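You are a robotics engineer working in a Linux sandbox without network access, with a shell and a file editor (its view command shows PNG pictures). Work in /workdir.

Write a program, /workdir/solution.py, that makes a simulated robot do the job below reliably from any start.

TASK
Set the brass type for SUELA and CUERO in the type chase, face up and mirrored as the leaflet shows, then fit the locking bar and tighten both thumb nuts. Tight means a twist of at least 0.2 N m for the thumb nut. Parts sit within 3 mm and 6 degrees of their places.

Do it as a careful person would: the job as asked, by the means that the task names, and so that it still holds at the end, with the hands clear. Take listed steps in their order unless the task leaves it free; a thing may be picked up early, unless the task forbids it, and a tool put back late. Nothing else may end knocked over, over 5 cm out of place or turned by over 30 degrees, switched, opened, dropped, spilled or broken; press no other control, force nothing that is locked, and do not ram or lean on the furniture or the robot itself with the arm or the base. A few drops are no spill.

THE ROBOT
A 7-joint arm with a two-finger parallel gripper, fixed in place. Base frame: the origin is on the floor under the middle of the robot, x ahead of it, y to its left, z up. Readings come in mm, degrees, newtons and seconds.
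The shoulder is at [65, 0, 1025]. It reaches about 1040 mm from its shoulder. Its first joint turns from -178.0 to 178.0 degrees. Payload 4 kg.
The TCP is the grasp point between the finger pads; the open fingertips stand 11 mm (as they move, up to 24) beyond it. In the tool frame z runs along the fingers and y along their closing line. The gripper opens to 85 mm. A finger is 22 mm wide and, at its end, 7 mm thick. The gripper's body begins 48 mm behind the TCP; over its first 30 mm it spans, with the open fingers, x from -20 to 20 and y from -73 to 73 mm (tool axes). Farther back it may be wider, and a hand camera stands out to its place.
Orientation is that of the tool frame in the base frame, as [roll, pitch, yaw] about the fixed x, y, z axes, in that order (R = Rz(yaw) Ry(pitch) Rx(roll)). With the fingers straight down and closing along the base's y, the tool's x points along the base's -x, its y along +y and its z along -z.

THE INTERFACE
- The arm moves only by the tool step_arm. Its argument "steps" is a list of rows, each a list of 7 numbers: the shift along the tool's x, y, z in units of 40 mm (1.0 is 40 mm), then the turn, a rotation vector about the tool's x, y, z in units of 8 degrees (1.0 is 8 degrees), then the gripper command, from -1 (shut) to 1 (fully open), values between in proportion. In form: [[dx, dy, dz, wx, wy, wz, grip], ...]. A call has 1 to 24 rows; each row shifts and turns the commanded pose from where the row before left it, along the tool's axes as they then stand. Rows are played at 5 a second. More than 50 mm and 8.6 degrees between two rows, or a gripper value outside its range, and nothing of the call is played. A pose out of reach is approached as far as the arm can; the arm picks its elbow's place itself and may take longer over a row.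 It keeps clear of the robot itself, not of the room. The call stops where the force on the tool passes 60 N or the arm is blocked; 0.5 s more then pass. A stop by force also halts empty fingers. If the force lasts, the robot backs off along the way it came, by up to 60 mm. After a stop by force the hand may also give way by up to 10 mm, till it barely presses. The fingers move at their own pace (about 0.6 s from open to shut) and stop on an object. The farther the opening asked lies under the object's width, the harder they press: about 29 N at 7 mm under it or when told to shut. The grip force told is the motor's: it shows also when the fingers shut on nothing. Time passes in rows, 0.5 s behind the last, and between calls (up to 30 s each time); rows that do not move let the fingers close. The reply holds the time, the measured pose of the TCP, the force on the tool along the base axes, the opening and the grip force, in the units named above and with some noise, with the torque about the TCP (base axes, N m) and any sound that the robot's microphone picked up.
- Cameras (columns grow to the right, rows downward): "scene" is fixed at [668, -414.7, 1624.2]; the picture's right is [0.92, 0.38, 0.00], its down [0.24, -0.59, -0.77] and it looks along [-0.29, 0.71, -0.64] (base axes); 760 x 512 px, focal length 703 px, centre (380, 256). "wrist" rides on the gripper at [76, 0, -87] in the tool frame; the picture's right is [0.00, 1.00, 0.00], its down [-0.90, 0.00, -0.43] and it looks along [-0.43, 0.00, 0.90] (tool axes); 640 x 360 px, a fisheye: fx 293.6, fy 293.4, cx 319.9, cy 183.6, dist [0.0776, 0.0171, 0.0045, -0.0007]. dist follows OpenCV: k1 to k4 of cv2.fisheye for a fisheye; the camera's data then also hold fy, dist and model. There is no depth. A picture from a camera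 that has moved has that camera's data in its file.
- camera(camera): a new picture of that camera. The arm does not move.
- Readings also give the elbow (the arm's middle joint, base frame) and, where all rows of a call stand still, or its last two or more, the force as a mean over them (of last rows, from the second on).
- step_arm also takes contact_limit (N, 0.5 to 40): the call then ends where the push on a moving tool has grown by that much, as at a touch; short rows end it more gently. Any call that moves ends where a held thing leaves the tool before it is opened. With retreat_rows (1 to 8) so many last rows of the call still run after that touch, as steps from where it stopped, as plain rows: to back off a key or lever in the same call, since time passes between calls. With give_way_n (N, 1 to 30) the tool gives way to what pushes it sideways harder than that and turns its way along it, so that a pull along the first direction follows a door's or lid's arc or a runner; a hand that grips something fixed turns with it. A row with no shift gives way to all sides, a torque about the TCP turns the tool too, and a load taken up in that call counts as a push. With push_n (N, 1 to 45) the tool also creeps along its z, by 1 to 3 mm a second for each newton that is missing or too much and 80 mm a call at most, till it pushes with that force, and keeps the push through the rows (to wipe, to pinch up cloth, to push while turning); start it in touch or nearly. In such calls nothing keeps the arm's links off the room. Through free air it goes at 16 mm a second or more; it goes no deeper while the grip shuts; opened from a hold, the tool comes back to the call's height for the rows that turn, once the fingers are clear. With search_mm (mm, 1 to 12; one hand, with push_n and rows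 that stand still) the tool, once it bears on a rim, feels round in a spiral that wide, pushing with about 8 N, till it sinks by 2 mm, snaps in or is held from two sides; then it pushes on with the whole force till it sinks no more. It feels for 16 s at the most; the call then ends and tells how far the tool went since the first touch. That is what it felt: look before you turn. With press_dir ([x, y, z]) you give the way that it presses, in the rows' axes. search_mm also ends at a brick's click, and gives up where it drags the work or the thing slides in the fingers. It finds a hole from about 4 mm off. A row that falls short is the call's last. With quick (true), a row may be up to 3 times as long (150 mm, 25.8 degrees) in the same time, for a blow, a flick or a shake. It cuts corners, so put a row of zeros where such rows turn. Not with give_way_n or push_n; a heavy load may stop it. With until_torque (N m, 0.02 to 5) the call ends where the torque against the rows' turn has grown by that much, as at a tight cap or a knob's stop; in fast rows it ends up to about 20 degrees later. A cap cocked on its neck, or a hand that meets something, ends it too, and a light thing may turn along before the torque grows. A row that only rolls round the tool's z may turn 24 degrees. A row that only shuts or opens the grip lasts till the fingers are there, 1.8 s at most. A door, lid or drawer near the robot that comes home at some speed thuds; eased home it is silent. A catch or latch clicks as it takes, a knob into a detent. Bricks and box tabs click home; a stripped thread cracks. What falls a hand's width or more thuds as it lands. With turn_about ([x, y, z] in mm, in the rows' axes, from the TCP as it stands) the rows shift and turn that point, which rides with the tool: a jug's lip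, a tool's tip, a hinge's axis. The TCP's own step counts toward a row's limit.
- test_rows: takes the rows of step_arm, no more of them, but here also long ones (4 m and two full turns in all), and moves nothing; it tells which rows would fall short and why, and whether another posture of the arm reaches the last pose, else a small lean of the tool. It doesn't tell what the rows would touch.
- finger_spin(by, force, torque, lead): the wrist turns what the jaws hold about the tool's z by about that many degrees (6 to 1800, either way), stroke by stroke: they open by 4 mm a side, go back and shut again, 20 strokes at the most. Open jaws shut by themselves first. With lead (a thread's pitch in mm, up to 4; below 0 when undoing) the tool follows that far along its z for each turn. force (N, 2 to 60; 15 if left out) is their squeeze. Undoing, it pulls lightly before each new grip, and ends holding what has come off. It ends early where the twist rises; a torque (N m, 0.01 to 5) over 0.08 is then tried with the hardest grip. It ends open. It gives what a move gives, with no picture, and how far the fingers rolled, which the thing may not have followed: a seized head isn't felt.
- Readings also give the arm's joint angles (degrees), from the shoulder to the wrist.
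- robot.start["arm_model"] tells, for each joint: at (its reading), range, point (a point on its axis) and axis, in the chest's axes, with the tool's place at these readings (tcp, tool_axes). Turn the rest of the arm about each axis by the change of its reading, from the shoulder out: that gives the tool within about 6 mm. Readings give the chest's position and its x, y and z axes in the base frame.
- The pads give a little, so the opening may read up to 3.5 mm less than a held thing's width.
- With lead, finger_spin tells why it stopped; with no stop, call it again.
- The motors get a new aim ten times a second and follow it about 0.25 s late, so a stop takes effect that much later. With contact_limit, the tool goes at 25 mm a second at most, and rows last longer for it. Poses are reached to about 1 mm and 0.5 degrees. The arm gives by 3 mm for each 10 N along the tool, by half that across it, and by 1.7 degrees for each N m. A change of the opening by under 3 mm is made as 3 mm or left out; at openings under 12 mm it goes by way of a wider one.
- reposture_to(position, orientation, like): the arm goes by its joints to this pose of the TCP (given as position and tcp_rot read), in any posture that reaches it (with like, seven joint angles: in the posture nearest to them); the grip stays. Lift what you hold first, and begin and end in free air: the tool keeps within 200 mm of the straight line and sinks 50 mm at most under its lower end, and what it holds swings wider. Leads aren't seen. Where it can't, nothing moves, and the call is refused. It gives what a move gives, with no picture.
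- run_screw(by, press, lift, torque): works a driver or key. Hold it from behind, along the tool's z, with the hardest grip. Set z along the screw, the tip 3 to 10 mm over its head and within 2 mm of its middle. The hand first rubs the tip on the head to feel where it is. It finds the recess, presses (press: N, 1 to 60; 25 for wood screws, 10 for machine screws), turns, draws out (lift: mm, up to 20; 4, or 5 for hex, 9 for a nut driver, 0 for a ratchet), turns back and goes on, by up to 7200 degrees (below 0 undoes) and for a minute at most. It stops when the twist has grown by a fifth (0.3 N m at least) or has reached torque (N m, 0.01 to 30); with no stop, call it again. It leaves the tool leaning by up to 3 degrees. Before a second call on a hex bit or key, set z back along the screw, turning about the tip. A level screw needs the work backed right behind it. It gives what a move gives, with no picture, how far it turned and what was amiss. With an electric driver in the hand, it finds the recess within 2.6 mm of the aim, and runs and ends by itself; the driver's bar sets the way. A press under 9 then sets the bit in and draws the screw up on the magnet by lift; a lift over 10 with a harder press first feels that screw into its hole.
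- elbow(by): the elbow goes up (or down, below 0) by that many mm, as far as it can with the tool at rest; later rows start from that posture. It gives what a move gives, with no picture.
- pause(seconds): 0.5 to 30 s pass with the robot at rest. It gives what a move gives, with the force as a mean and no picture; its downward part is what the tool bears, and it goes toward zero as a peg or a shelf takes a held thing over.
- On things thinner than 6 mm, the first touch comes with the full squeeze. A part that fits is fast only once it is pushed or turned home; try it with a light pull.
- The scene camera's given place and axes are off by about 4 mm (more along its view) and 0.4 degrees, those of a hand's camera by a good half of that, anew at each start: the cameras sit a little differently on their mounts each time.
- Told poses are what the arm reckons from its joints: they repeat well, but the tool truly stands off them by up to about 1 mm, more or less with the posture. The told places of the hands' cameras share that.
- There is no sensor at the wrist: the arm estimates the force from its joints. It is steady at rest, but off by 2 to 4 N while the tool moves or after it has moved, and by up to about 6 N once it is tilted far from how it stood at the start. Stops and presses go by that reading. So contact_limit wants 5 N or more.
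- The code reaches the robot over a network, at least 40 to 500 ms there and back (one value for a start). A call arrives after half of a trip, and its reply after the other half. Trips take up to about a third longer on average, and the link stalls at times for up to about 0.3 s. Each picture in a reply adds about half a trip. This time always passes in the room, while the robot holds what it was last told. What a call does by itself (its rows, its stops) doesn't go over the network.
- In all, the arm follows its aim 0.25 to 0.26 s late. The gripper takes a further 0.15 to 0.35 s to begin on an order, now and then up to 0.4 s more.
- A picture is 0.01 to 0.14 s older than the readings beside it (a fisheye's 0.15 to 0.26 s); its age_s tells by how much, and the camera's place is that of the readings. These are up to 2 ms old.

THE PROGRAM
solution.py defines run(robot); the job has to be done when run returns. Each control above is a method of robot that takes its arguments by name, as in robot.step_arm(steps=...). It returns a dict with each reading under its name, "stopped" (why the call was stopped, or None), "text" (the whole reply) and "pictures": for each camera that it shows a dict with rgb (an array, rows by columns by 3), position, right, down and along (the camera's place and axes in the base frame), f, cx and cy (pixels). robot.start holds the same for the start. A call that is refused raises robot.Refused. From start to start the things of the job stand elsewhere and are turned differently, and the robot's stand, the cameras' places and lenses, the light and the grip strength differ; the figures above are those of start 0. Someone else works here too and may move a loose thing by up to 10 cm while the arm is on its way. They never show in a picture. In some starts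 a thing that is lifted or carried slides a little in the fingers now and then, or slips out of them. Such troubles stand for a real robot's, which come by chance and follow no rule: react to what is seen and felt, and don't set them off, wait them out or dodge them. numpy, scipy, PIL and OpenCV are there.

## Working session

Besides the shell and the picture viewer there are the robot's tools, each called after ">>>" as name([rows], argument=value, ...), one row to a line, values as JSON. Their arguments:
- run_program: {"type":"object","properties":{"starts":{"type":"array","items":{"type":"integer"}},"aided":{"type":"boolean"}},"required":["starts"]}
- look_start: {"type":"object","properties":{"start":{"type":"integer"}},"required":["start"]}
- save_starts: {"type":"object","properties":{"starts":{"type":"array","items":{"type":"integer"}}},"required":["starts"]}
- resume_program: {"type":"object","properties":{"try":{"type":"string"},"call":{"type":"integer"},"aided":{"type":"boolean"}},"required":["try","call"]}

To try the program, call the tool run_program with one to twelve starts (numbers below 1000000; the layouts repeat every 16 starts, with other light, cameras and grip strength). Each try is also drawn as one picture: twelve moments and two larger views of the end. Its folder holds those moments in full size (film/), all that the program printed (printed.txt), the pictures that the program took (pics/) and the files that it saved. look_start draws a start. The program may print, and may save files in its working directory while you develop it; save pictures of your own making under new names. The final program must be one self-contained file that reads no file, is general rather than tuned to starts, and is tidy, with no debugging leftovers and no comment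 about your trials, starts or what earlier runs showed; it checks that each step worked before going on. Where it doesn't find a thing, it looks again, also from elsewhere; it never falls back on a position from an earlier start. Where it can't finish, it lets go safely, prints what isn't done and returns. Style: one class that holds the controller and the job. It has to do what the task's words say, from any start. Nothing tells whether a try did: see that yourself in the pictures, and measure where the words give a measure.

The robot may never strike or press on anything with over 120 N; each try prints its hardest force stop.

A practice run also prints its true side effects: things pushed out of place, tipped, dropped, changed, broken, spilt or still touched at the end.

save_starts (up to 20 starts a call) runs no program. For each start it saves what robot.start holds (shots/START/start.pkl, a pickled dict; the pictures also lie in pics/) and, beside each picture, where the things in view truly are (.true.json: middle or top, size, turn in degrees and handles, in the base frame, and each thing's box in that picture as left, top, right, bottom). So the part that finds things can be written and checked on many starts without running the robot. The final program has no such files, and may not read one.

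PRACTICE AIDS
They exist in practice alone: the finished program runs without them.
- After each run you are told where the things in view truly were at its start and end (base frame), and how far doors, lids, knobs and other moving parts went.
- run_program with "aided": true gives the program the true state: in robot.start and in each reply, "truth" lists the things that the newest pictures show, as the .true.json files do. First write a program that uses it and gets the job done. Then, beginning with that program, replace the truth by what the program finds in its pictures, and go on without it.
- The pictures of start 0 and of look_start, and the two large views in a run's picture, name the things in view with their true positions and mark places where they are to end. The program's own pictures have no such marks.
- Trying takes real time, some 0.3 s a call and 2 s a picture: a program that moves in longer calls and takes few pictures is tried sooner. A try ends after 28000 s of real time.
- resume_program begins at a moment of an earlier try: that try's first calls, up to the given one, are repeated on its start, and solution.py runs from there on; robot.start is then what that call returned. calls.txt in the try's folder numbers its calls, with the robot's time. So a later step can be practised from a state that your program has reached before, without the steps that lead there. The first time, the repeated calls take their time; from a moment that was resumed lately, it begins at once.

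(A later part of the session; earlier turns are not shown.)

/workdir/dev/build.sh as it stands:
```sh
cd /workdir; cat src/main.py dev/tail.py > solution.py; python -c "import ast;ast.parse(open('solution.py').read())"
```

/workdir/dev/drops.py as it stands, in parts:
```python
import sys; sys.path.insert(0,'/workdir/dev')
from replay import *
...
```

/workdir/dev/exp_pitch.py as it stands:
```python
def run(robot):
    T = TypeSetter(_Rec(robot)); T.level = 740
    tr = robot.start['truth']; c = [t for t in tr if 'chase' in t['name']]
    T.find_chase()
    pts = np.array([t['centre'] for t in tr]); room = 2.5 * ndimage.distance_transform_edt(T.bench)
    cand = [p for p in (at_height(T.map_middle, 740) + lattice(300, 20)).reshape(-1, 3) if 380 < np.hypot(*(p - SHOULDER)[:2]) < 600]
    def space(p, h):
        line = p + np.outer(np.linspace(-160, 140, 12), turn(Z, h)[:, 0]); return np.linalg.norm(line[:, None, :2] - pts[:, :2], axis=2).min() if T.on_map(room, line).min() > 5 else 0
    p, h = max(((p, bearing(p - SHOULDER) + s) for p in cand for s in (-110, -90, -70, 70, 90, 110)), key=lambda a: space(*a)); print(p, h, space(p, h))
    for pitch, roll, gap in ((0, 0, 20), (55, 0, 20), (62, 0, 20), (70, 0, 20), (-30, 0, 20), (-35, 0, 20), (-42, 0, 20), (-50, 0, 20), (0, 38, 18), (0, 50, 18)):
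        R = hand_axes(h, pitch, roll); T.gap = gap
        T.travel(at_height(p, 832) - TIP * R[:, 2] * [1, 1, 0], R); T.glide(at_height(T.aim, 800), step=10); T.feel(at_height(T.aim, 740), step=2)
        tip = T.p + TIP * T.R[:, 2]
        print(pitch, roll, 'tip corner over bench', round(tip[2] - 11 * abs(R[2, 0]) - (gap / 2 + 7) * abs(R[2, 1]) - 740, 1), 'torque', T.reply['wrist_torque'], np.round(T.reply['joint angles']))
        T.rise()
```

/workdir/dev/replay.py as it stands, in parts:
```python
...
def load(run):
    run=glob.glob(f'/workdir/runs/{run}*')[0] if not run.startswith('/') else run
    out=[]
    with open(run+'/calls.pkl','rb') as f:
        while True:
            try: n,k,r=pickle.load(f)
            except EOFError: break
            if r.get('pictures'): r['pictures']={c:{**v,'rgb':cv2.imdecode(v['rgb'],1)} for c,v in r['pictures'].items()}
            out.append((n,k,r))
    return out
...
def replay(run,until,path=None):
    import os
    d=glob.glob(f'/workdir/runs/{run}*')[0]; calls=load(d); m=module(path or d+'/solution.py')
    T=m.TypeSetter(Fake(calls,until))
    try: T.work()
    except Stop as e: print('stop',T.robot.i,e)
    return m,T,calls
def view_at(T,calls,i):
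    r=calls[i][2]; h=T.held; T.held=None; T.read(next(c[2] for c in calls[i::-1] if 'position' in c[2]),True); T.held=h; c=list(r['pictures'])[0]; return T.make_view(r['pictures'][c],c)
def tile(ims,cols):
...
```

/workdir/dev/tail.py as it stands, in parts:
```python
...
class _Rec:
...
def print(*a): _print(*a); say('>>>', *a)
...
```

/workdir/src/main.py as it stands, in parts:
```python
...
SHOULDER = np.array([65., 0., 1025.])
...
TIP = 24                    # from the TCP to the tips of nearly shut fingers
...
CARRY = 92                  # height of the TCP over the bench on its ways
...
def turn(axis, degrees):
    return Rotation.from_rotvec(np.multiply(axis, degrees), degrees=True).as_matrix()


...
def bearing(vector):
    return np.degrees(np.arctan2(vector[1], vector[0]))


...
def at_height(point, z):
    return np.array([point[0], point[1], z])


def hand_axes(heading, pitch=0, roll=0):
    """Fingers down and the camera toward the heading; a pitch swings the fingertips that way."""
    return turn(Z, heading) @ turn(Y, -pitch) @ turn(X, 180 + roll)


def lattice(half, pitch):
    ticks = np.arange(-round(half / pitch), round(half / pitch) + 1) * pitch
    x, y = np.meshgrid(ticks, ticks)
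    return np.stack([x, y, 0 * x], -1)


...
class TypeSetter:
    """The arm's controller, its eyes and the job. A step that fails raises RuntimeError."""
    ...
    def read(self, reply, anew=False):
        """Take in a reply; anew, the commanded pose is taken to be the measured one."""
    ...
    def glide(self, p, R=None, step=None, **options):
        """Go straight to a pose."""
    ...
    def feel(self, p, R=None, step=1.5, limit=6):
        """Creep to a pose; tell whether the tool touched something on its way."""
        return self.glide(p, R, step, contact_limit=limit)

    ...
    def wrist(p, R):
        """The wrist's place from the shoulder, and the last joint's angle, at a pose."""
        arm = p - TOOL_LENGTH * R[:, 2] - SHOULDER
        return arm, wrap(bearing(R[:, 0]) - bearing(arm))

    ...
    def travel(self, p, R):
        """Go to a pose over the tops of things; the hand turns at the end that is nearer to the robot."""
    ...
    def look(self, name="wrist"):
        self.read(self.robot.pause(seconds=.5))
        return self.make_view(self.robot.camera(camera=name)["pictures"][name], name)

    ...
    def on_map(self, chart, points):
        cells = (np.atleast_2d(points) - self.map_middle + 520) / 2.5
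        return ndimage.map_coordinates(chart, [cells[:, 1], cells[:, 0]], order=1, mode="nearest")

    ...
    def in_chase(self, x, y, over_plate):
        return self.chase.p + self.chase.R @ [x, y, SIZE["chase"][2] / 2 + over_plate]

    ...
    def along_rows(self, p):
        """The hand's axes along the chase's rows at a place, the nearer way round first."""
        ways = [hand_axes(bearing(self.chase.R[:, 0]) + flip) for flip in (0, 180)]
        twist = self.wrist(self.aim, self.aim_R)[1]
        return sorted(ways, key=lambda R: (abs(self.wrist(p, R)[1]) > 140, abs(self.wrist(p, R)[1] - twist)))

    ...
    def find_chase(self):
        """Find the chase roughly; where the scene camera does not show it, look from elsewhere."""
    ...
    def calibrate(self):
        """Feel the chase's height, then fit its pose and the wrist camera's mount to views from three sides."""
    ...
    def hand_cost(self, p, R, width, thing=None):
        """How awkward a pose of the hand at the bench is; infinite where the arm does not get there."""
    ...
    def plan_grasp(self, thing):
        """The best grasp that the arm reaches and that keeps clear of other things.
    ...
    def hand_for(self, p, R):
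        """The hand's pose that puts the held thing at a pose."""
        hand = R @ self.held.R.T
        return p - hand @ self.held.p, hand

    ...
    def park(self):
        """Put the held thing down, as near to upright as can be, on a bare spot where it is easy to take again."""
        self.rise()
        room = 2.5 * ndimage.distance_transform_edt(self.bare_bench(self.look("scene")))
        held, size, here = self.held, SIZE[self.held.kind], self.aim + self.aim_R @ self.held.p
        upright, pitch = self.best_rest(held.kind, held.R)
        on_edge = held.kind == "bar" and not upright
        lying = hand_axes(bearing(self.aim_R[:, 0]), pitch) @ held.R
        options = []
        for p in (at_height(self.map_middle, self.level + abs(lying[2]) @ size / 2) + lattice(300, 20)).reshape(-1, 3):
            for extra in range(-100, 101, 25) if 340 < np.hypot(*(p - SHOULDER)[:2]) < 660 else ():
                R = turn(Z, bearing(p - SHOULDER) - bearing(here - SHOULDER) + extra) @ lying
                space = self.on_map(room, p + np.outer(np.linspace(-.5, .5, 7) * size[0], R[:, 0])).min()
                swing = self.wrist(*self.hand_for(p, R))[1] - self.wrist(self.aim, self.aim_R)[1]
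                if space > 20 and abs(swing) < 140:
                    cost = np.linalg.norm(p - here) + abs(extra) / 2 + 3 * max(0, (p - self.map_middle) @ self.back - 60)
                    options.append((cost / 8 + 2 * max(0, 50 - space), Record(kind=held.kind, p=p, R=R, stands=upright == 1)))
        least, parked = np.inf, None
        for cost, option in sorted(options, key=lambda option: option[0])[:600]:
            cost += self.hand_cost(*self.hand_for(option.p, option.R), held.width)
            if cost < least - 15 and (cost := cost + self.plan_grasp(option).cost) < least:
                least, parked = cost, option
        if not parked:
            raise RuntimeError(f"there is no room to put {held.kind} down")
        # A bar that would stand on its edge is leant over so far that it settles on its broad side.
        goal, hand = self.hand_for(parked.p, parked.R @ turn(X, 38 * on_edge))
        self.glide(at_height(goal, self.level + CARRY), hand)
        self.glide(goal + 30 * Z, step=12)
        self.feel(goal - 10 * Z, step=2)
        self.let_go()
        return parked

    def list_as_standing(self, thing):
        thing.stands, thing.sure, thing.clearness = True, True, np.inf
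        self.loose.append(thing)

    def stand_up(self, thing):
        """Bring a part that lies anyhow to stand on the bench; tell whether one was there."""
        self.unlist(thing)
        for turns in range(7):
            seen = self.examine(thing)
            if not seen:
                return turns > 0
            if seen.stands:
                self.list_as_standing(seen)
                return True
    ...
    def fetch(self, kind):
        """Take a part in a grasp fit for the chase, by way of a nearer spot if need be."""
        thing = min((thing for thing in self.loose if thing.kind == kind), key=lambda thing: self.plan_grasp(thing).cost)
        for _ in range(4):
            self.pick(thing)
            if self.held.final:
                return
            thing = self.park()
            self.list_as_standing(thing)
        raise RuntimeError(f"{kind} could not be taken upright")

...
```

>>> run_program(starts=[0], aided=true)

```text
start 0: the program crashed; ended at 96 s after 41 calls; force stops 0; side effects: none; picture: runs/017_start0/film.png
truly, at the start (base frame, mm): letter s type middle [574.0, 483.0, 752.0], turned 168.0 degrees; letter u type middle [308.0, 806.0, 752.0], turned 86.0 degrees; letter e type middle [291.0, 390.0, 752.0], turned 78.0 degrees; letter l type middle [258.0, 618.0, 752.0], turned -124.0 degrees; letter a type middle [472.0, 340.0, 752.0], turned -30.0 degrees; letter c type middle [258.0, 729.0, 752.0], turned -94.0 degrees; letter u type middle [604.0, 401.0, 752.0], turned 29.0 degrees; letter e type middle [214.0, 574.0, 752.0], turned -117.0 degrees; letter r type middle [255.0, 425.0, 752.0], turned -8.0 degrees; letter o type middle [197.0, 526.0, 752.0], turned 90.0 degrees; locking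 bar middle [436.0, 658.0, 744.0], turned -18.0 degrees; thumb nut middle [88.0, 608.0, 747.0], turned 54.0 degrees; thumb nut middle [450.0, 247.0, 747.0], turned 152.0 degrees; letter m type middle [276.0, 686.0, 752.0], turned -51.0 degrees; type chase middle [362.0, 518.0, 760.0], turned -45.0 degrees
truly, at the end (base frame, mm): letter s type middle [574.0, 483.0, 752.0], turned 168.0 degrees; letter u type middle [308.0, 806.0, 752.0], turned 86.0 degrees; letter e type middle [291.0, 390.0, 752.0], turned 78.0 degrees; letter a type middle [472.0, 340.0, 752.0], turned -30.0 degrees; letter u type middle [604.0, 401.0, 752.0], turned 29.0 degrees; letter e type middle [214.0, 574.0, 752.0], turned -117.0 degrees; letter r type middle [255.0, 425.0, 752.0], turned -8.0 degrees; letter o type middle [197.0, 526.0, 752.0], turned 90.0 degrees; locking bar middle [436.0, 658.0, 744.0], turned -18.0 degrees; thumb nut middle [88.0, 608.0, 747.0], turned 54.0 degrees; thumb nut middle [450.0, 247.0, 747.0], turned 152.0 degrees; letter t type middle [488.0, 304.0, 752.0], turned -35.0 degrees; heel lift middle [619.0, 276.0, 744.0], turned -10.0 degrees; heel lift middle [617.0, 162.0, 744.0], turned -115.0 degrees; heel seat middle [763.0, 298.0, 769.0], turned -33.0 degrees; type chase middle [362.0, 518.0, 760.0], turned -45.0 degrees
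[554.46 278.6  740.  ] 99.6485920308398 69.35400972110847
0 0 tip corner over bench 0.1 torque [0.09, 0.0, 0.2] [ 37.  53.  14.  80. -15.  50.  81.]
55 0 tip corner over bench 0.2 torque [0.33, 0.06, 0.11] [-16.  69. -30.  84. -36.  48. 129.]
62 0 tip corner over bench 0.2 torque [0.54, 0.11, 0.16] [-19.  74. -33.  81. -36.  52. 133.]
70 0 tip corner over bench 10.3 torque [0.46, 0.11, 0.07] [-22.  79. -35.  79. -38.  57. 136.]
-30 0 tip corner over bench -0.1 torque [0.06, 0.01, 0.01] [44. 65.  3. 58. 23. 76. 47.]
-35 0 tip corner over bench -0.0 torque [0.17, -0.21, 0.25] [47. 67.  4. 54. 25. 80. 46.]
-42 0 tip corner over bench 0.0 torque [-0.01, -0.24, 0.17] [49. 73.  6. 46. 27. 88. 46.]
-50 0 tip corner over bench -0.1 torque [0.04, -0.19, 0.09] [52. 80.  8. 37. 29. 98. 47.]
Traceback (most recent call last):
  File "solution.py", line 1393, in run
    T.travel(at_height(p, 832) - TIP * R[:, 2] * [1, 1, 0], R); T.glide(at_height(T.aim, 800), step=10); T.feel(at_height(T.aim, 740), step=2)
    ~~~~~~~~^^^^^^^^^^^^^^^^^^^^^^^^^^^^^^^^^^^^^^^^^^^^^^^^^^
  File "solution.py", line 214, in travel
    raise RuntimeError("the arm fell short of its goal")
RuntimeError: the arm fell short of its goal
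```

```bash
cd /workdir; tail -5 runs/017_start0/log.txt; tail -3 runs/017_start0/calls.txt | cut -c1-400
```

```text
>>> -30 0 tip corner over bench -0.1 torque [0.06, 0.01, 0.01] [44. 65.  3. 58. 23. 76. 47.]
>>> -35 0 tip corner over bench -0.0 torque [0.17, -0.21, 0.25] [47. 67.  4. 54. 25. 80. 46.]
>>> -42 0 tip corner over bench 0.0 torque [-0.01, -0.24, 0.17] [49. 73.  6. 46. 27. 88. 46.]
>>> -50 0 tip corner over bench -0.1 torque [0.04, -0.19, 0.09] [52. 80.  8. 37. 29. 98. 47.]
   !41 step_arm [545.7, 323.8, 832.3] 19.6 
39 91.1 s step_arm
40 93.8 s reposture_to
41 95.9 s step_arm
```

```bash
cd /workdir; python - <<'E'
s=open('src/main.py').read()
old=s[s.index("        on_edge = held.kind == \"bar\" and not upright\n"):s.index("        self.glide(at_height(goal, self.level + CARRY), hand)\n")]
new='''        # A bar that would stand on its edge is leant over so far that it settles on its broad side.
        leans = [turn(X, lean) for lean in ((38, -38) if held.kind == "bar" and not upright else (0,))]
        lying = hand_axes(bearing(self.aim_R[:, 0]), pitch) @ held.R
        options = []
        for p in (at_height(self.map_middle, self.level + abs(lying[2]) @ size / 2) + lattice(300, 20)).reshape(-1, 3):
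            for extra in range(-100, 101, 25) if 340 < np.hypot(*(p - SHOULDER)[:2]) < 660 else ():
                R = turn(Z, bearing(p - SHOULDER) - bearing(here - SHOULDER) + extra) @ lying
                space = self.on_map(room, p + np.outer(np.linspace(-.5, .5, 7) * size[0], R[:, 0])).min()
                swing = self.wrist(*self.hand_for(p, R))[1] - self.wrist(self.aim, self.aim_R)[1]
                if space > 20 and abs(swing) < 140:
                    cost = np.linalg.norm(p - here) + abs(extra) / 2 + 3 * max(0, (p - self.map_middle) @ self.back - 60)
                    options.append((cost / 8 + 2 * max(0, 50 - space), Record(kind=held.kind, p=p, R=R, stands=upright == 1)))
        least, parked = np.inf, None
        for (cost, option), lean in itertools.product(sorted(options, key=lambda option: option[0])[:600], leans):
            pose = self.hand_for(option.p, option.R @ lean)
            cost += self.hand_cost(*pose, held.width)
            if cost < least - 15 and (cost := cost + self.plan_grasp(option).cost) < least:
                least, parked, (goal, hand) = cost, option, pose
        if not parked:
            raise RuntimeError(f"there is no room to put {held.kind} down")
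'''
s=s.replace(old,new)
s=s.replace('''        thing = min((thing for thing in self.loose if thing.kind == kind), key=lambda thing: self.plan_grasp(thing).cost)
        for _ in range(4):''','''        things = [thing for thing in self.loose if thing.kind == kind]
        if not things:
            raise RuntimeError(f"no {kind} is known to be left")
        thing = min(things, key=lambda thing: self.plan_grasp(thing).cost)
        for _ in range(4):''')
open('src/main.py','w').write(s)
E
sh dev/build.sh
```

```text
(no output)
```

>>> run_program(starts=[0,2], aided=true)

```text
start 0: the program ran to its end; ended at 906 s after 545 calls; force stops 0; side effects: none; picture: runs/018_start0/film.png
truly, at the start (base frame, mm): letter s type middle [574.0, 483.0, 752.0], turned 168.0 degrees; letter u type middle [308.0, 806.0, 752.0], turned 86.0 degrees; letter e type middle [291.0, 390.0, 752.0], turned 78.0 degrees; letter l type middle [258.0, 618.0, 752.0], turned -124.0 degrees; letter a type middle [472.0, 340.0, 752.0], turned -30.0 degrees; letter c type middle [258.0, 729.0, 752.0], turned -94.0 degrees; letter u type middle [604.0, 401.0, 752.0], turned 29.0 degrees; letter e type middle [214.0, 574.0, 752.0], turned -117.0 degrees; letter r type middle [255.0, 425.0, 752.0], turned -8.0 degrees; letter o type middle [197.0, 526.0, 752.0], turned 90.0 degrees; locking bar middle [436.0, 658.0, 744.0], turned -18.0 degrees; thumb nut middle [88.0, 608.0, 747.0], turned 54.0 degrees; thumb nut middle [450.0, 247.0, 747.0], turned 152.0 degrees; letter m type middle [276.0, 686.0, 752.0], turned -51.0 degrees; type chase middle [362.0, 518.0, 760.0], turned -45.0 degrees
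truly, at the end (base frame, mm): letter s type middle [429.0, 538.0, 764.0], turned -45.0 degrees; letter u type middle [391.0, 523.0, 764.0], turned -45.0 degrees; letter e type middle [407.0, 561.0, 764.0], turned -45.0 degrees; letter l type middle [396.0, 571.0, 764.0], turned -45.0 degrees; letter a type middle [385.0, 583.0, 764.0], turned -45.0 degrees; letter c type middle [403.0, 511.0, 764.0], turned -45.0 degrees; letter u type middle [418.0, 549.0, 764.0], turned -45.0 degrees; letter e type middle [380.0, 534.0, 764.0], turned -45.0 degrees; letter r type middle [370.0, 544.0, 764.0], turned -45.0 degrees; letter o type middle [357.0, 557.0, 764.0], turned 135.0 degrees; locking bar middle [436.0, 658.0, 744.0], turned -18.0 degrees; thumb nut middle [88.0, 608.0, 747.0], turned 54.0 degrees; thumb nut middle [450.0, 247.0, 747.0], turned 152.0 degrees; type chase middle [362.0, 518.0, 760.0], turned -45.0 degrees; letter m type middle [276.0, 686.0, 752.0], turned -51.0 degrees; leaflet middle [554.0, 791.0, 873.0], turned -45.0 degrees
Trouble: bar is out of reach
Trouble: bar is out of reach
Trouble: bar is out of reach
Trouble: bar is out of reach
Trouble: bar is out of reach
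Trouble: bar is out of reach
Trouble: bar is out of reach
Not done: the locking bar, the first thumb nut, the second thumb nut

start 2: the program ran to its end; ended at 1366 s after 665 calls; force stops 0; side effects: none; picture: runs/018_start2/film.png
truly, at the start (base frame, mm): letter s type middle [333.0, 260.0, 752.0], turned 39.0 degrees; letter u type middle [195.0, 473.0, 752.0], turned 108.0 degrees; letter e type middle [723.0, 341.0, 752.0], turned 148.0 degrees; letter l type middle [457.0, 526.0, 752.0], turned -129.0 degrees; letter a type middle [303.0, 293.0, 752.0], turned 60.0 degrees; letter c type middle [511.0, 512.0, 752.0], turned -77.0 degrees; letter u type middle [451.0, 236.0, 752.0], turned 122.0 degrees; letter e type middle [230.0, 439.0, 752.0], turned -37.0 degrees; letter r type middle [579.0, 312.0, 752.0], turned 86.0 degrees; letter o type middle [273.0, 480.0, 752.0], turned -54.0 degrees; locking bar middle [610.0, 415.0, 744.0], turned 131.0 degrees; thumb nut middle [144.0, 490.0, 747.0], turned -127.0 degrees; thumb nut middle [478.0, 299.0, 747.0], turned 1.0 degrees; letter m type middle [311.0, 580.0, 752.0], turned -51.0 degrees; type chase middle [398.0, 412.0, 760.0], turned -45.0 degrees
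truly, at the end (base frame, mm): letter s type middle [465.0, 432.0, 764.0], turned 135.0 degrees; letter u type middle [426.0, 417.0, 764.0], turned -45.0 degrees; letter e type middle [415.0, 428.0, 764.0], turned -45.0 degrees; letter l type middle [432.0, 465.0, 764.0], turned -45.0 degrees; letter a type middle [420.0, 476.0, 764.0], turned -45.0 degrees; letter c type middle [438.0, 405.0, 764.0], turned -45.0 degrees; letter u type middle [453.0, 444.0, 764.0], turned -45.0 degrees; letter e type middle [442.0, 455.0, 764.0], turned -45.0 degrees; letter r type middle [405.0, 439.0, 764.0], turned -45.0 degrees; letter o type middle [350.0, 431.0, 750.0], turned 41.0 degrees; locking bar middle [610.0, 415.0, 744.0], turned 131.0 degrees; thumb nut middle [144.0, 490.0, 747.0], turned -127.0 degrees; thumb nut middle [478.0, 299.0, 747.0], turned 1.0 degrees; type chase middle [398.0, 412.0, 760.0], turned -45.0 degrees; letter m type middle [311.0, 580.0, 752.0], turned -51.0 degrees; leaflet middle [565.0, 667.0, 873.0], turned -45.0 degrees
Trouble: A slipped out of the fingers
Trouble: A slipped out of the fingers
Trouble: O slipped out of the fingers
Trouble: the fingers met something on their way round C
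Trouble: the fingers met something on their way round C
Trouble: the fingers met something on their way round C
Trouble: the fingers met something on their way round C
Trouble: the fingers met something on their way round C
Trouble: the fingers met something on their way round C
Not done: O of CUERO, the locking bar, the first thumb nut, the second thumb nut
```

```bash
cd /workdir; cut -c1-230 runs/018_start0/log.txt | head -90
```

```text
26 t37 calibrate chase[392.73 548.43 749.4 ] y-44.9 s0.90 level 739.9 mount [ 0.74  2.01 -1.81 -0.3  -0.22  0.12]
41 t75 survey L1.95 E1.95 U1.94 O1.93 M1.91 T1.89 A1.88 S1.87 C1.87 R1.83 E1.79 U1.76 bar1.67 nut1.62 nut1.62 missing []
41 t75 review_rows True
46 t85 recognise S[574.25 482.83 751.4 ] y168.2 s0.97 (err [ 0.3 -0.2 -0.6] 0)
50 t93 take held [-5.06 -0.   24.18] final True lean [ 0.   -0.01 -1.  ] open 20.0 F 28.7 J [ 48.  73.  21.  30. -20.  79. -49.]
57 t106 check_chase True chase[392.33 548.72 749.4 ] y-44.9 s0.84
57 t106 hover  TRUE slide [-0.7 -0.2 -0.1] tilt 0
60 t115 lower 29.00 19.00 0 -14.00 -> True at [28.64 19.07 14.08] held [-5.1  -0.   24.18] under -6.9 F [0.1, -0.5, 0.5]
67 t122 check_chase True chase[392.54 548.61 749.4 ] y-44.9 s0.83
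67 t122 seated S True packed 33.0 [33.36 19.29 14.  ] yaw 0.9 s0.94
67 t122 set_letter ===== S [33.36 19.   14.  ]
72 t131 recognise U[603.2  401.13 751.4 ] y28.7 s0.91 (err [-0.8  0.1 -0.6] -0)
76 t138 take held [ 5.03 -0.   25.1 ] final True lean [ 0. -0. -1.] open 20.0 F 28.9 J [ 44.  65.  20.  48. -19.  69.   1.]
83 t150 check_chase True chase[392.82 548.11 749.4 ] y-44.9 s0.95
83 t150 hover  TRUE slide [ 0.4 -0.1 -0.6] tilt 0
86 t158 lower 13.36 19.00 0 -14.00 -> True at [13.38 19.17 14.01] held [ 5.03 -0.   25.1 ] under -7.0 F [0.5, -1.0, 0.4]
93 t165 check_chase True chase[392.56 548.13 749.4 ] y-44.9 s0.96
93 t165 seated U True packed 17.0 [16.27 18.57 14.  ] yaw -0.6 s0.90
93 t165 set_letter ===== U [16.27 19.   14.  ]
98 t174 recognise E[291.3 390.7 751.4] y78.5 s0.95 (err [ 0.3  0.7 -0.6] 0)
102 t181 take held [-6.15 -0.   24.49] final True lean [-0. -0. -1.] open 20.0 F 28.6 J [  66.   40.   11.  106.  -13.   35. -149.]
109 t199 check_chase True chase[392.44 548.35 749.4 ] y-45.1 s0.90
109 t199 hover  TRUE slide [-0.9 -0.4 -0.3] tilt 1
112 t208 lower -3.23 19.00 0 -14.00 -> True at [-3.13 19.66 14.05] held [-6.8  -0.   24.49] under -7.0 F [-0.5, -1.9, -0.8]
119 t215 check_chase True chase[392.37 548.42 749.4 ] y-45.0 s0.88
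119 t215 seated E True packed 1.5 [ 1.76 19.24 14.  ] yaw 1.2 s0.93
119 t215 set_letter ===== E [ 1.76 19.   14.  ]
124 t223 recognise L[257.18 617.47 751.4 ] y-122.3 s0.84 (err [-0.8 -0.5 -0.6] 2)
128 t230 take held [-6.05  0.   24.99] final True lean [ 0.  0. -1.] open 20.0 F 28.8 J [ 79.  62.  18.  55. -17.  65.  -6.]
135 t241 check_chase True chase[392.4  548.28 749.4 ] y-45.1 s0.92
135 t241 hover  TRUE slide [ 0.8 -0.6 -0.5] tilt 0
138 t249 lower -15.74 19.00 0 -14.00 -> True at [-15.59  19.57  13.61] held [-6.29  0.   24.99] under -7.4 F [-1.3, -0.6, -1.0]
145 t256 check_chase True chase[392.58 548.18 749.4 ] y-45.0 s0.91
145 t256 seated L True packed -12.0 [-12.96  18.79  14.  ] yaw 0.3 s0.94
145 t256 set_letter ===== L [-12.96  19.    14.  ]
150 t263 recognise A[472.54 340.15 751.4 ] y-29.6 s0.93 (err [ 0.5  0.2 -0.6] 0)
154 t270 take held [-2.58 -0.   24.4 ] final True lean [ 0.  0. -1.] open 20.0 F 29.1 J [ 39.  48.  -1.  88.   1.  44. 110.]
161 t279 check_chase True chase[392.44 548.45 749.4 ] y-45.1 s0.85
161 t279 hover  TRUE slide [ 0.2 -1.   0.1] tilt 0
164 t288 lower -29.98 19.00 0 -14.00 -> True at [-30.41  19.01  14.21] held [-2.42 -0.   24.4 ] under -6.8 F [-0.5, -1.0, -0.8]
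168 t292 check_chase True chase[392.49 548.34 749.4 ] y-45.0 s0.86
168 t292 seated A True packed -28.0 [-29.93  19.24  14.  ] yaw -0.4 s0.89
168 t292 set_letter ===== A [-29.93  19.    14.  ]
174 t300 recognise C[257.79 728.73 751.4 ] y-94.0 s0.96 (err [-0.2 -0.3 -0.6] 0)
179 t308 take held [ 1.41  0.   21.07] final False lean [ 0.02  0.34 -0.94] open 20.0 F 28.4 J [ 77.  62.  11.  59. -21.  41.  26.]
187 t321 park C[154.46 618.6  751.4 ] y-112.1 (err [ 0.5 -1.4 -0.6] -0) z [-0.  0.  1.] lean [ 0.13  0.32 -0.94] J [ 98.  44.  22.  90. -21.  30.   0.]
190 t323 recognise C[154.45 620.1  751.4 ] y-111.4 s0.88 (err [ 0.5  0.1 -0.6] 1)
194 t330 take held [-4.29 -0.   23.9 ] final True lean [-0.  0. -1.] open 20.0 F 28.9 J [ 86.  59.  11.  62. -11.  60.  -6.]
201 t342 check_chase True chase[392.47 548.7  749.4 ] y-44.9 s0.78
201 t342 hover  TRUE slide [ 0.2 -0.4 -0.2] tilt 0
204 t350 lower 29.90 -19.00 0 -14.00 -> True at [ 29.89 -18.69  13.99] held [-4.55 -0.   23.9 ] under -7.0 F [-1.2, -1.0, -0.9]
211 t358 check_chase True chase[392.3  549.01 749.4 ] y-44.9 s0.83
211 t358 seated C True packed 33.9 [ 34.49 -19.09  14.  ] yaw 0.6 s0.93
211 t358 set_letter ===== C [ 34.49 -19.    14.  ]
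217 t367 recognise U[308.05 806.56 751.4 ] y86.1 s0.97 (err [ 0.1  0.6 -0.6] 0)
222 t375 take held [ 0.91  0.   21.23] final False lean [ 0.03  0.47 -0.88] open 20.0 F 28.3 J [ 71.  72.   4.  40. -17.  43.  25.]
230 t389 park U[154.46 638.6  751.4 ] y44.9 (err [-0.5 -0.4 -0.6] -0) z [-0.  0.  1.] lean [ 0.34  0.33 -0.88] J [110.  48.  31.  88.  -5.  28. -43.]
235 t395 recognise U[154.61 639.13 751.4 ] y45.5 s0.94 (err [-0.4  0.1 -0.6] 0)
239 t402 take held [ 3.65 -0.   24.72] final True lean [ 0.  0. -1.] open 20.0 F 28.6 J [ 83.  60.   2.  58.  -2.  61. -35.]
246 t412 check_chase True chase[392.67 548.5  749.4 ] y-44.9 s0.91
246 t412 hover  TRUE slide [0.3 0.3 0.3] tilt 0
249 t420 lower 13.99 -19.00 0 -14.00 -> True at [ 13.58 -18.8   13.97] held [ 3.65 -0.   24.72] under -7.0 F [-0.4, -1.6, 0.0]
256 t428 check_chase True chase[392.63 548.42 749.4 ] y-44.9 s0.94
256 t428 seated U True packed 17.4 [ 16.19 -18.83  14.  ] yaw 0.3 s0.92
256 t428 set_letter ===== U [ 16.19 -19.    14.  ]
261 t438 recognise E[213.93 574.31 751.4 ] y-116.2 s0.90 (err [-0.1  0.3 -0.6] 1)
265 t445 take held [-5.57  0.   24.52] final True lean [-0. -0. -1.] open 20.0 F 28.6 J [ 82.  55.  15.  71. -15.  56.  -1.]
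272 t456 check_chase True chase[392.63 548.58 749.4 ] y-44.9 s0.88
272 t456 hover  TRUE slide [ 1.1 -0.3 -0.1] tilt 0
275 t464 lower -3.31 -19.00 0 -14.00 -> True at [ -3.71 -18.86  13.97] held [-5.44  0.   24.52] under -7.0 F [-0.4, -2.1, -0.9]
282 t472 check_chase True chase[392.43 548.53 749.4 ] y-44.9 s0.84
282 t472 seated E True packed 1.9 [  1.73 -19.21  14.  ] yaw -0.3 s0.94
282 t472 set_letter ===== E [  1.73 -19.    14.  ]
287 t478 recognise R[255.39 425.21 751.4 ] y-8.4 s0.95 (err [ 0.4  0.2 -0.6] -0)
291 t485 take held [-4.48 -0.   24.6 ] final True lean [ 0.  0. -1.] open 20.0 F 29.1 J [ 59.  42. -10. 102.  12.  37.  96.]
298 t494 check_chase True chase[392.8  548.62 749.4 ] y-45.0 s0.83
298 t494 hover  TRUE slide [ 0.7 -0.5 -0.3] tilt 0
301 t502 lower -17.27 -19.00 0 -14.00 -> True at [-17.49 -18.82  14.29] held [-4.75 -0.   24.6 ] under -6.7 F [-0.8, -1.4, -0.8]
308 t509 check_chase True chase[392.75 548.85 749.4 ] y-45.0 s0.91
308 t509 seated R True packed -13.1 [-13.09 -18.75  14.  ] yaw 0.6 s0.92
308 t509 set_letter ===== R [-13.09 -19.    14.  ]
313 t516 recognise O[196.94 526.71 751.4 ] y-88.1 s0.93 (err [-0.1  0.7 -0.6] -178)
317 t523 take held [-3.2  0.  24.4] final True lean [ 0.01  0.   -1.  ] open 20.4 F 29.0 J [76. 49.  0. 84.  0. 47. 16.]
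324 t532 check_chase True chase[392.53 548.51 749.4 ] y-45.0 s0.87
324 t532 hover  TRUE slide [-0.5 -0.2 -0.8] tilt 1
327 t541 lower -31.50 -19.00 0 -14.00 -> True at [-31.79 -18.74  13.98] held [-3.38  0.   24.4 ] under -7.0 F [-1.4, -1.3, -0.7]
331 t544 check_chase True chase[392.66 548.7  749.4 ] y-45.0 s0.83
331 t544 seated O True packed -30.1 [-30.81 -19.    14.  ] yaw 0.8 s0.93
331 t544 set_letter ===== O [-30.81 -19.    14.  ]
>>> Trouble: bar is out of reach
```

```bash
cd /workdir; grep -v -E "hover|check_chase|lower" runs/018_start2/log.txt | cut -c1-260 | sed -n 1,120p
```

```text
26 t44 calibrate chase[427.78 442.1  749.5 ] y-45.1 s0.92 level 740.0 mount [ 1.04 -1.54 -4.63 -0.28  0.09  0.08]
41 t83 survey M1.93 L1.93 R1.90 C1.90 T1.89 U1.88 O1.87 U1.86 E1.86 E1.83 nut1.81 S1.77 A1.76 bar1.58 nut1.55 missing []
41 t83 review_rows True
46 t97 recognise S[331.78 259.23 751.5 ] y38.2 s0.84 (err [-1.2 -0.8 -0.5] -1)
50 t106 take held [-5.08 -0.   24.01] final True lean [ 0. -0. -1.] open 19.9 F 25.1 J [ 39.  36.  -6. 118.   8.  26. -13.]
67 t136 seated S True packed 33.0 [33.6  19.37 14.  ] yaw -0.1 s0.96
67 t136 set_letter ===== S [33.6 19.  14. ]
70 t139 recognise U[450.96 235.43 751.5 ] y122.9 s0.96 (err [-0.  -0.6 -0.5] 1)
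74 t147 take held [ 4.44  0.   24.59] final True lean [-0. -0. -1.] open 19.9 F 25.2 J [ 18.  43. -18. 103.  21.  37.  74.]
91 t180 seated U True packed 17.0 [16.16 19.04 14.  ] yaw -0.4 s0.88
91 t180 set_letter ===== U [16.16 19.   14.  ]
94 t184 recognise E[229.86 439.13 751.5 ] y-37.1 s0.94 (err [-0.1  0.1 -0.5] -0)
98 t192 take held [ 4.99 -0.   24.91] final True lean [ 0. -0. -1.] open 19.9 F 24.6 J [ 75.  42.   9. 101.  -9.  38. -98.]
113 t216 seated E True packed 1.5 [ 0.75 19.35 14.  ] yaw 0.1 s0.92
113 t216 set_letter ===== E [ 0.75 19.   14.  ]
118 t226 recognise L[456.83 525.7  751.5 ] y-129.1 s0.79 (err [-0.2 -0.3 -0.5] -0)
122 t234 take held [-5.95  0.   24.41] final True lean [-0. -0. -1.] open 19.9 F 24.6 J [55. 64.  5. 50. -5. 67.  0.]
139 t264 seated L True packed -12.0 [-12.78  19.39  14.  ] yaw -0.1 s0.92
139 t264 set_letter ===== L [-12.78  19.    14.  ]
144 t274 recognise A[302.44 292.2  751.5 ] y59.7 s0.92 (err [-0.6 -0.8 -0.5] -0)
148 t282 take held [ 3.47 -0.   24.71] final True lean [-0.  0. -1.] open 19.9 F 24.4 J [ 39.  36. -16. 119.  20.  27. -10.]
   !149 step_arm [300.6, 289.1, 832.6] 0.0 stopped in row 4: the held thing left the tool; the commanded pose is now the measured one
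>>> Trouble: A slipped out of the fingers
169 t326 survey R1.92 C1.91 O1.91 M1.90 T1.88 E1.85 U1.83 A1.76 nut1.76 bar1.66 nut1.59 missing []
186 t364 examine A[341.56 256.71 748.86] y-128.7 s92.39 (err [-0.4  0.7 -0.1] -113) stands False z [ 0.78 -0.63  0.  ]
192 t378 take held [ 0.17 -0.   24.07] final False lean [-0.46  0.34 -0.82] open 19.9 F 25.7 J [  2.  52. -24. 104. -14.  47. -49.]
200 t396 park A[605.25 246.97 751.5 ] y-148.2 (err [ 0.3 -1.  -0.5] 89) z [0. 0. 1.] lean [ 0.43 -0.69 -0.58] J [  61.   66.   25.   65.   31.   71. -120.]
219 t431 examine A[604.99 248.93 751.33] y123.9 (err [-0.   0.9 -0.7] 1) stands True z [0. 0. 1.]
223 t442 seated L True packed -12.0 [-12.77  19.01  14.  ] yaw 0.2 s0.85
223 t442 review_rows True
227 t448 recognise A[604.76 248.14 751.33] y122.8 s0.92 (err [-0.2  0.1 -0.7] -0)
231 t456 take held [ 3.23 -0.   24.66] final True lean [-0. -0. -1.] open 19.9 F 24.6 J [23. 55. -2. 71.  2. 55. 97.]
   !234 reposture_to [604.4, 245.2, 829.5] 0.0 stopped: the held thing left the tool; the commanded pose is now the measured one
>>> Trouble: A slipped out of the fingers
255 t510 survey A1.95 R1.91 C1.90 T1.89 O1.87 E1.87 U1.87 M1.86 nut1.76 bar1.58 nut1.55 missing []
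270 t540 examine A[623.57 242.79 751.77] y-15.3 (err [ 0.6 -0.2 -0.2] 1) stands True z [0. 0. 1.]
274 t552 seated L True packed -12.0 [-12.88  18.98  14.  ] yaw -0.6 s0.81
274 t552 review_rows True
279 t561 recognise A[623.73 242.92 751.77] y-15.4 s0.95 (err [ 0.7 -0.1 -0.2] 1)
283 t569 take held [-2.31 -0.   24.04] final True lean [ 0.01 -0.   -1.  ] open 19.9 F 24.5 J [ 22.  56.  -3.  67.   4.  56. 139.]
297 t594 seated A True packed -28.0 [-29.12  19.2   14.  ] yaw -0.2 s0.94
297 t594 set_letter ===== A [-29.12  19.    14.  ]
302 t601 recognise C[510.72 511.44 751.5 ] y-76.1 s0.94 (err [-0.3 -0.6 -0.5] 1)
306 t608 take held [-4.36 -0.   23.9 ] final True lean [-0.01 -0.   -1.  ] open 19.9 F 25.3 J [ 53.  67.  14.  42. -14.  72.  61.]
323 t635 seated C True packed 33.9 [ 34.08 -18.76  14.  ] yaw 0.2 s0.95
323 t635 set_letter ===== C [ 34.08 -19.    14.  ]
328 t644 recognise U[194.67 472.46 751.5 ] y109.4 s0.95 (err [-0.3 -0.5 -0.5] 1)
332 t651 take held [ 4.39 -0.   24.79] final True lean [ 0.01  0.   -1.  ] open 19.9 F 24.7 J [69. 44. -7. 97.  8. 39. 28.]
349 t683 seated U True packed 17.4 [ 16.41 -19.04  14.  ] yaw -0.6 s0.90
349 t683 set_letter ===== U [ 16.41 -19.    14.  ]
355 t691 recognise E[722.39 341.78 751.5 ] y147.4 s0.93 (err [-0.6  0.8 -0.5] -1)
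360 t701 take held [ 1.49 -0.   20.67] final False lean [ 0.29 -0.18 -0.94] open 19.9 F 24.7 J [ 40.  71.  18.  39.   2.  63. -69.]
368 t715 park E[665.25 266.97 751.5 ] y144.1 (err [-0.7 -0.  -0.5] 0) z [0. 0. 1.] lean [ 0.27 -0.2  -0.94] J [ 42.  54.  19.  66.   3.  53. -69.]
371 t718 recognise E[666.02 266.81 751.5 ] y143.8 s0.95 (err [ 0.  -0.2 -0.5] -0)
375 t726 take held [-5.62 -0.   24.71] final True lean [-0.  0. -1.] open 19.9 F 24.7 J [ 26.  64.   8.  50.  -8.  66. -56.]
392 t760 seated E True packed 1.9 [  1.5  -19.21  14.  ] yaw 0.9 s0.94
392 t760 set_letter ===== E [  1.5 -19.   14. ]
397 t768 recognise R[579.   311.92 751.5 ] y85.6 s0.88 (err [ 0.  -0.1 -0.5] -0)
401 t777 take held [ 5.46  0.   24.8 ] final True lean [-0.  0. -1.] open 19.9 F 24.5 J [34. 55.  6. 70. -6. 55. 59.]
418 t810 seated R True packed -13.1 [-14.2  -18.71  14.  ] yaw 0.4 s0.90
418 t810 set_letter ===== R [-14.2 -19.   14. ]
423 t816 recognise O[272.04 480.15 751.5 ] y-54.8 s0.93 (err [-1.   0.2 -0.5] -1)
427 t824 take held [-3.49  0.   23.92] final True lean [-0.    0.01 -1.  ] open 19.9 F 25.0 J [  69.   47.    6.   90.   -7.   43. -115.]
   !428 step_arm [274.2, 477.2, 832.5] 0.0 stopped in row 4: the held thing left the tool; the commanded pose is now the measured one
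>>> Trouble: O slipped out of the fingers
448 t868 survey M1.93 T1.88 R1.87 nut1.76 nut1.58 bar1.57 missing ['O']
463 t896 examine C[349.99 431.4  750.44] y-138.7 s91.76 (err [-88.   26.4 -13.6] -94) stands False z [ 0.66 -0.75  0.02]
>>> Trouble: the fingers met something on their way round C
487 t955 survey T1.89 M1.86 nut1.76 nut1.60 bar1.56 R1.55 missing ['O']
502 t983 examine C[349.92 431.46 750.59] y40.9 s90.56 (err [-88.1  26.5 -13.4] 86) stands False z [ 0.66 -0.76  0.01]
>>> Trouble: the fingers met something on their way round C
526 t1044 survey T1.89 M1.85 nut1.78 bar1.59 nut1.57 A1.54 missing ['O']
541 t1072 examine C[349.76 431.29 750.07] y41.8 s90.54 (err [-88.2  26.3 -13.9] 87) stands False z [ 0.67 -0.75  0.01]
>>> Trouble: the fingers met something on their way round C
565 t1132 survey M1.93 T1.89 nut1.76 bar1.58 nut1.57 missing ['O']
565 t1132 suspects C[349.43 432.17 750.22] y9.0 s62.03 (err [-88.6  27.2 -13.8] 54) C[266.4  706.81 749.85] y-45.9 s19.00 (err [-171.6  301.8  -14.1] -1) C[187.51 631.53 746.56] y135.5 s18.59 (err [-250.5  226.5  -17.4] -180)
580 t1162 examine C[349.95 431.41 750.06] y41.4 s92.28 (err [-88.   26.4 -13.9] 86) stands False z [ 0.66 -0.75  0.02]
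>>> Trouble: the fingers met something on their way round C
604 t1224 survey M1.93 T1.89 nut1.76 nut1.57 bar1.56 R1.56 missing ['O']
619 t1253 examine C[349.71 431.4  750.23] y42.4 s90.61 (err [-88.3  26.4 -13.8] 87) stands False z [ 0.67 -0.74  0.01]
>>> Trouble: the fingers met something on their way round C
643 t1314 survey M1.93 T1.89 nut1.81 nut1.60 bar1.56 A1.55 missing ['O']
658 t1343 examine C[349.82 431.39 750.07] y-137.7 s91.32 (err [-88.2  26.4 -13.9] -93) stands False z [ 0.67 -0.74  0.01]
>>> Trouble: the fingers met something on their way round C
>>> Not done: O of CUERO, the locking bar, the first thumb nut, the second thumb nut
```

View /workdir/runs/018_start2/film.png

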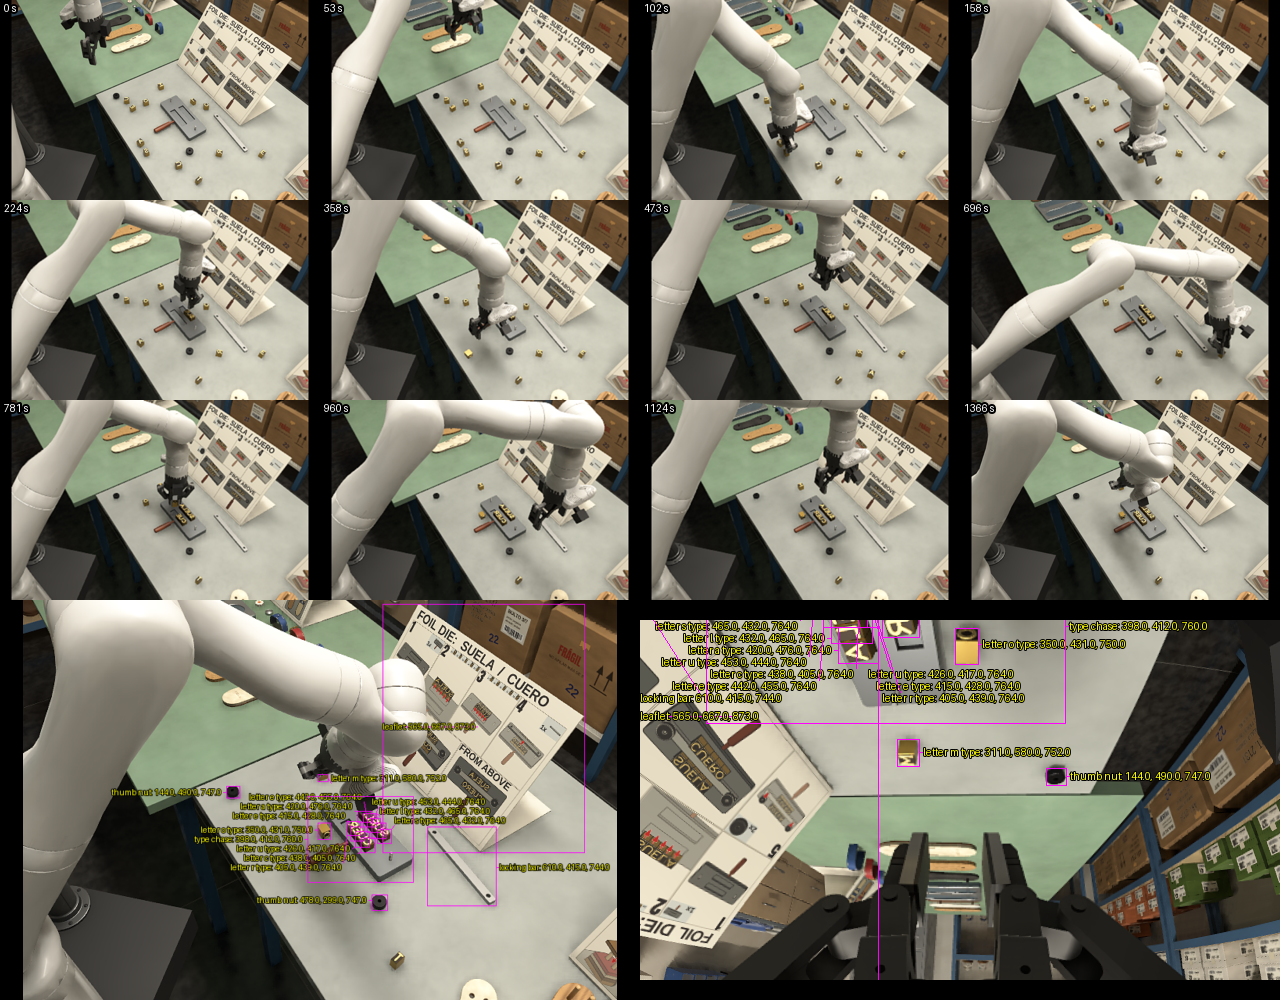

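```bash
cd /workdir; cat > /tmp/a.py <<'E'
import sys; sys.path.insert(0,'/workdir/dev')
from replay import *
calls=load('018_start2')
for i in range(462,472):
    n,k,r=calls[i]; print(i,n,{a:(b if a!='steps' else len(b)) for a,b in k.items()},r.get('position'),r.get('tcp_rot'),r.get('force'),r.get('wrist_torque'),r.get('opening'),r.get('stopped'),list(r.get('pictures') or []))
m,T,calls=replay('018_start2',467)
print([ (t.kind,t.p) for t in T.loose]); print((T.p-T.chase.p)@T.chase.R, T.chase.R.T@T.R)
E
python /tmp/a.py; grep -n "def plan_grasp" -A40 src/main_v1.py
```

```text
462 pause {'seconds': 0.5} [397.8, 503.4, 832.1] [180.0, 0.0, 146.5] [-1.4, 1.0, 0.5] [-0.23, -0.3, 0.09] 85.0 None []
463 camera {'camera': 'wrist'} None None None None None None ['wrist']
464 step_arm {'steps': 6} [468.3, 281.2, 831.8] [179.9, -0.3, 124.8] [-0.4, 1.3, 2.0] [-0.21, -0.19, 0.14] 25.4 None []
465 reposture_to {'position': [468.1454212965244, 280.83170464636316, 832.0], 'orientation': [180.0, 0.0, -50.60876262917215], 'like': [34.86112702130689, 30, 0, 90, 0, 60, -85.46988965047905]} [468.0, 281.3, 831.6] [-180.0, 0.1, -50.5] [-1.0, 1.7, 1.0] [-0.25, -0.32, -0.06] 25.4 None []
466 step_arm {'steps': 5} [359.0, 419.8, 832.5] [-179.4, 34.7, -50.6] [-1.9, 2.5, 0.2] [-0.22, -0.39, 0.3] 25.4 None []
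467 step_arm {'steps': 3} [358.8, 420.7, 798.2] [-179.4, 34.8, -50.6] [-1.5, 2.0, 2.4] [-0.38, -0.41, 0.32] 25.4 None []
468 step_arm {'steps': 10, 'contact_limit': 9} [359.1, 420.7, 777.0] [-178.9, 34.9, -50.3] [-1.4, 3.4, 1.7] [-0.41, -0.53, 0.44] 25.4 stopped in row 10: the force on the tool changed by as much as was asked; the commanded pose now lies on the row's line, as far along as the tool got []
469 step_arm {'steps': 4} [358.7, 421.3, 832.3] [-178.9, 34.8, -50.2] [-2.8, 2.2, -0.2] [-0.26, -0.51, 0.21] 25.4 None []
470 step_arm {'steps': 6} [428.8, 441.9, 927.8] [179.8, 0.3, -45.5] [-2.1, 0.5, 0.8] [-0.08, -0.47, 0.09] 25.4 None []
471 pause {'seconds': 0.5} [428.8, 442.3, 928.3] [179.9, 0.3, -45.4] [-1.9, 1.5, 1.1] [-0.21, -0.46, 0.07] 25.4 None []
Trouble: A slipped out of the fingers
Trouble: A slipped out of the fingers
Trouble: O slipped out of the fingers
stop 467 
[('M', array([311.23, 580.24, 751.5 ])), ('T', array([523.36, 198.64, 751.5 ])), ('nut', array([477.84, 298.63, 747.5 ])), ('nut', array([144.75, 490.21, 747.5 ])), ('bar', array([610.97, 416.08, 744.5 ]))]
[-33.42 -64.6   48.7 ] [[ 0.82 -0.1  -0.57]
 [-0.08 -0.99  0.07]
 [-0.57 -0.01 -0.82]]
682:    def plan_grasp(self, thing):
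683-        """The best grasp that the arm reaches and that keeps clear of other things."""
684-        first, step = bearing(thing.R[:, 0]), {"nut": 15, "bar": 180}.get(thing.kind, 90)
685-        twist, options = self.wrist(self.aim, self.aim_R)[1], []
686-        for swing, pitch, roll in itertools.product(range(0, 360, step), (0, 20, 28, 36, 44, 50), (0, -4, 4, -8, 8)):
687-            grasp = self.grasp_pose(thing, first + swing, pitch, roll)
688-            if not self.reachable(grasp.p, grasp.R):
689-                continue
690-            grasp.final &= thing.kind == "nut" or self.reachable(self.chase.p, self.chase.R @ thing.R.T @ grasp.R)
691-            sides = grasp.p + np.array([[96, 0, -87], [0, 60, -60], [0, -60, -60]]) @ grasp.R.T
692-            grasp.cost = (30 * (not grasp.final) + .3 * pitch + .2 * roll ** 2
693-                          + abs(self.wrist(grasp.p, grasp.R)[1] - twist) / 100
694-                          + 3 * max(0, self.overhang(sides).max() - 25)
695-                          + 20 * max(0, 3 - self.clearance(grasp.p, grasp.R, grasp.width + 9, thing)))
696-            options.append(grasp)
697-        if not options:
698-            raise RuntimeError(f"{thing.kind} is out of reach")
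699-        return min(options, key=lambda grasp: grasp.cost)
700-
701-    def recognise(self, view, thing):
702-        """What a close view shows at a thing's place, or None."""
703-        if thing.kind in WIDTH:
704-            return self.read_type(view, thing.p + SIZE[thing.kind][2] / 2 * Z, 12, [thing])
705-        fit = self.fit_outline([view], thing, (12, 8, 4, 2, 2))
706-        return fit if fit.score > .5 else None
707-
708-    def choose(self, kind):
709-        """The loose part of a kind that is easiest to take; look for one if none is known."""
710-        for close in (None, False, True):
711-            if close is not None:
712-                self.survey(close)
713-            known = [thing for thing in self.loose if thing.kind == kind]
714-            if known:
715-                return min(known, key=lambda thing: self.plan_grasp(thing).cost + 1000 * max(0, .88 - thing.score))
716-        raise RuntimeError(f"no {kind} was found")
717-
718-    def pick(self, thing):
719-        """Look at a thing closely and take it."""
720-        for _ in range(3):
721-            grasp = self.plan_grasp(thing)
722-            self.gap = grasp.width + 18
```

```bash
cd /workdir; cat > dev/exp_finger.py <<'E'

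def run(robot):
    T = TypeSetter(_Rec(robot)); T.find_chase(); T.calibrate()
    T.gap = 25
    R = T.along_rows(T.chase.p)[0]
    for off in (5, 6.5, 8, 9, 10, 11, 12, 14, 17, 20):
        T.travel(T.in_chase(-47, -40 - 12.5 - off, TIP + 8), R)
        hit = T.feel(T.in_chase(-47, -40 - 12.5 - off, TIP - 16), step=2, limit=6)
        q = (T.p - T.in_chase(0, 0, 0)) @ T.chase.R
        print('edge', off, hit, 'true off', round(-40 - T.reply['opening'] / 2 - q[1], 1), 'depth', round(TIP - q[2], 1), T.reply['force'], T.reply['opening'])
        T.glide(T.aim + 25 * Z)
    for off in (14, 17, 20, 24, 28, 32):
        T.travel(T.in_chase(80, -40 - 12.5 - 12, TIP + 28), R)
        T.glide(T.in_chase(80, -3 - 12.5 - off, TIP + 28))
        hit = T.feel(T.in_chase(80, -3 - 12.5 - off, TIP + 2), step=2, limit=6)
        q = (T.p - T.in_chase(0, 0, 0)) @ T.chase.R
        print('stud', off, hit, 'depth', round(TIP + 22 - q[2], 1))
        T.glide(T.aim + 25 * Z)
    for swing in (0, 90):
        T.travel(T.in_chase(0, -100, 150), hand_axes(bearing(R[:, 0]) + swing)); T.look('scene')
E
cat src/main.py dev/tail.py dev/exp_finger.py > solution.py
```

```text
(no output)
```

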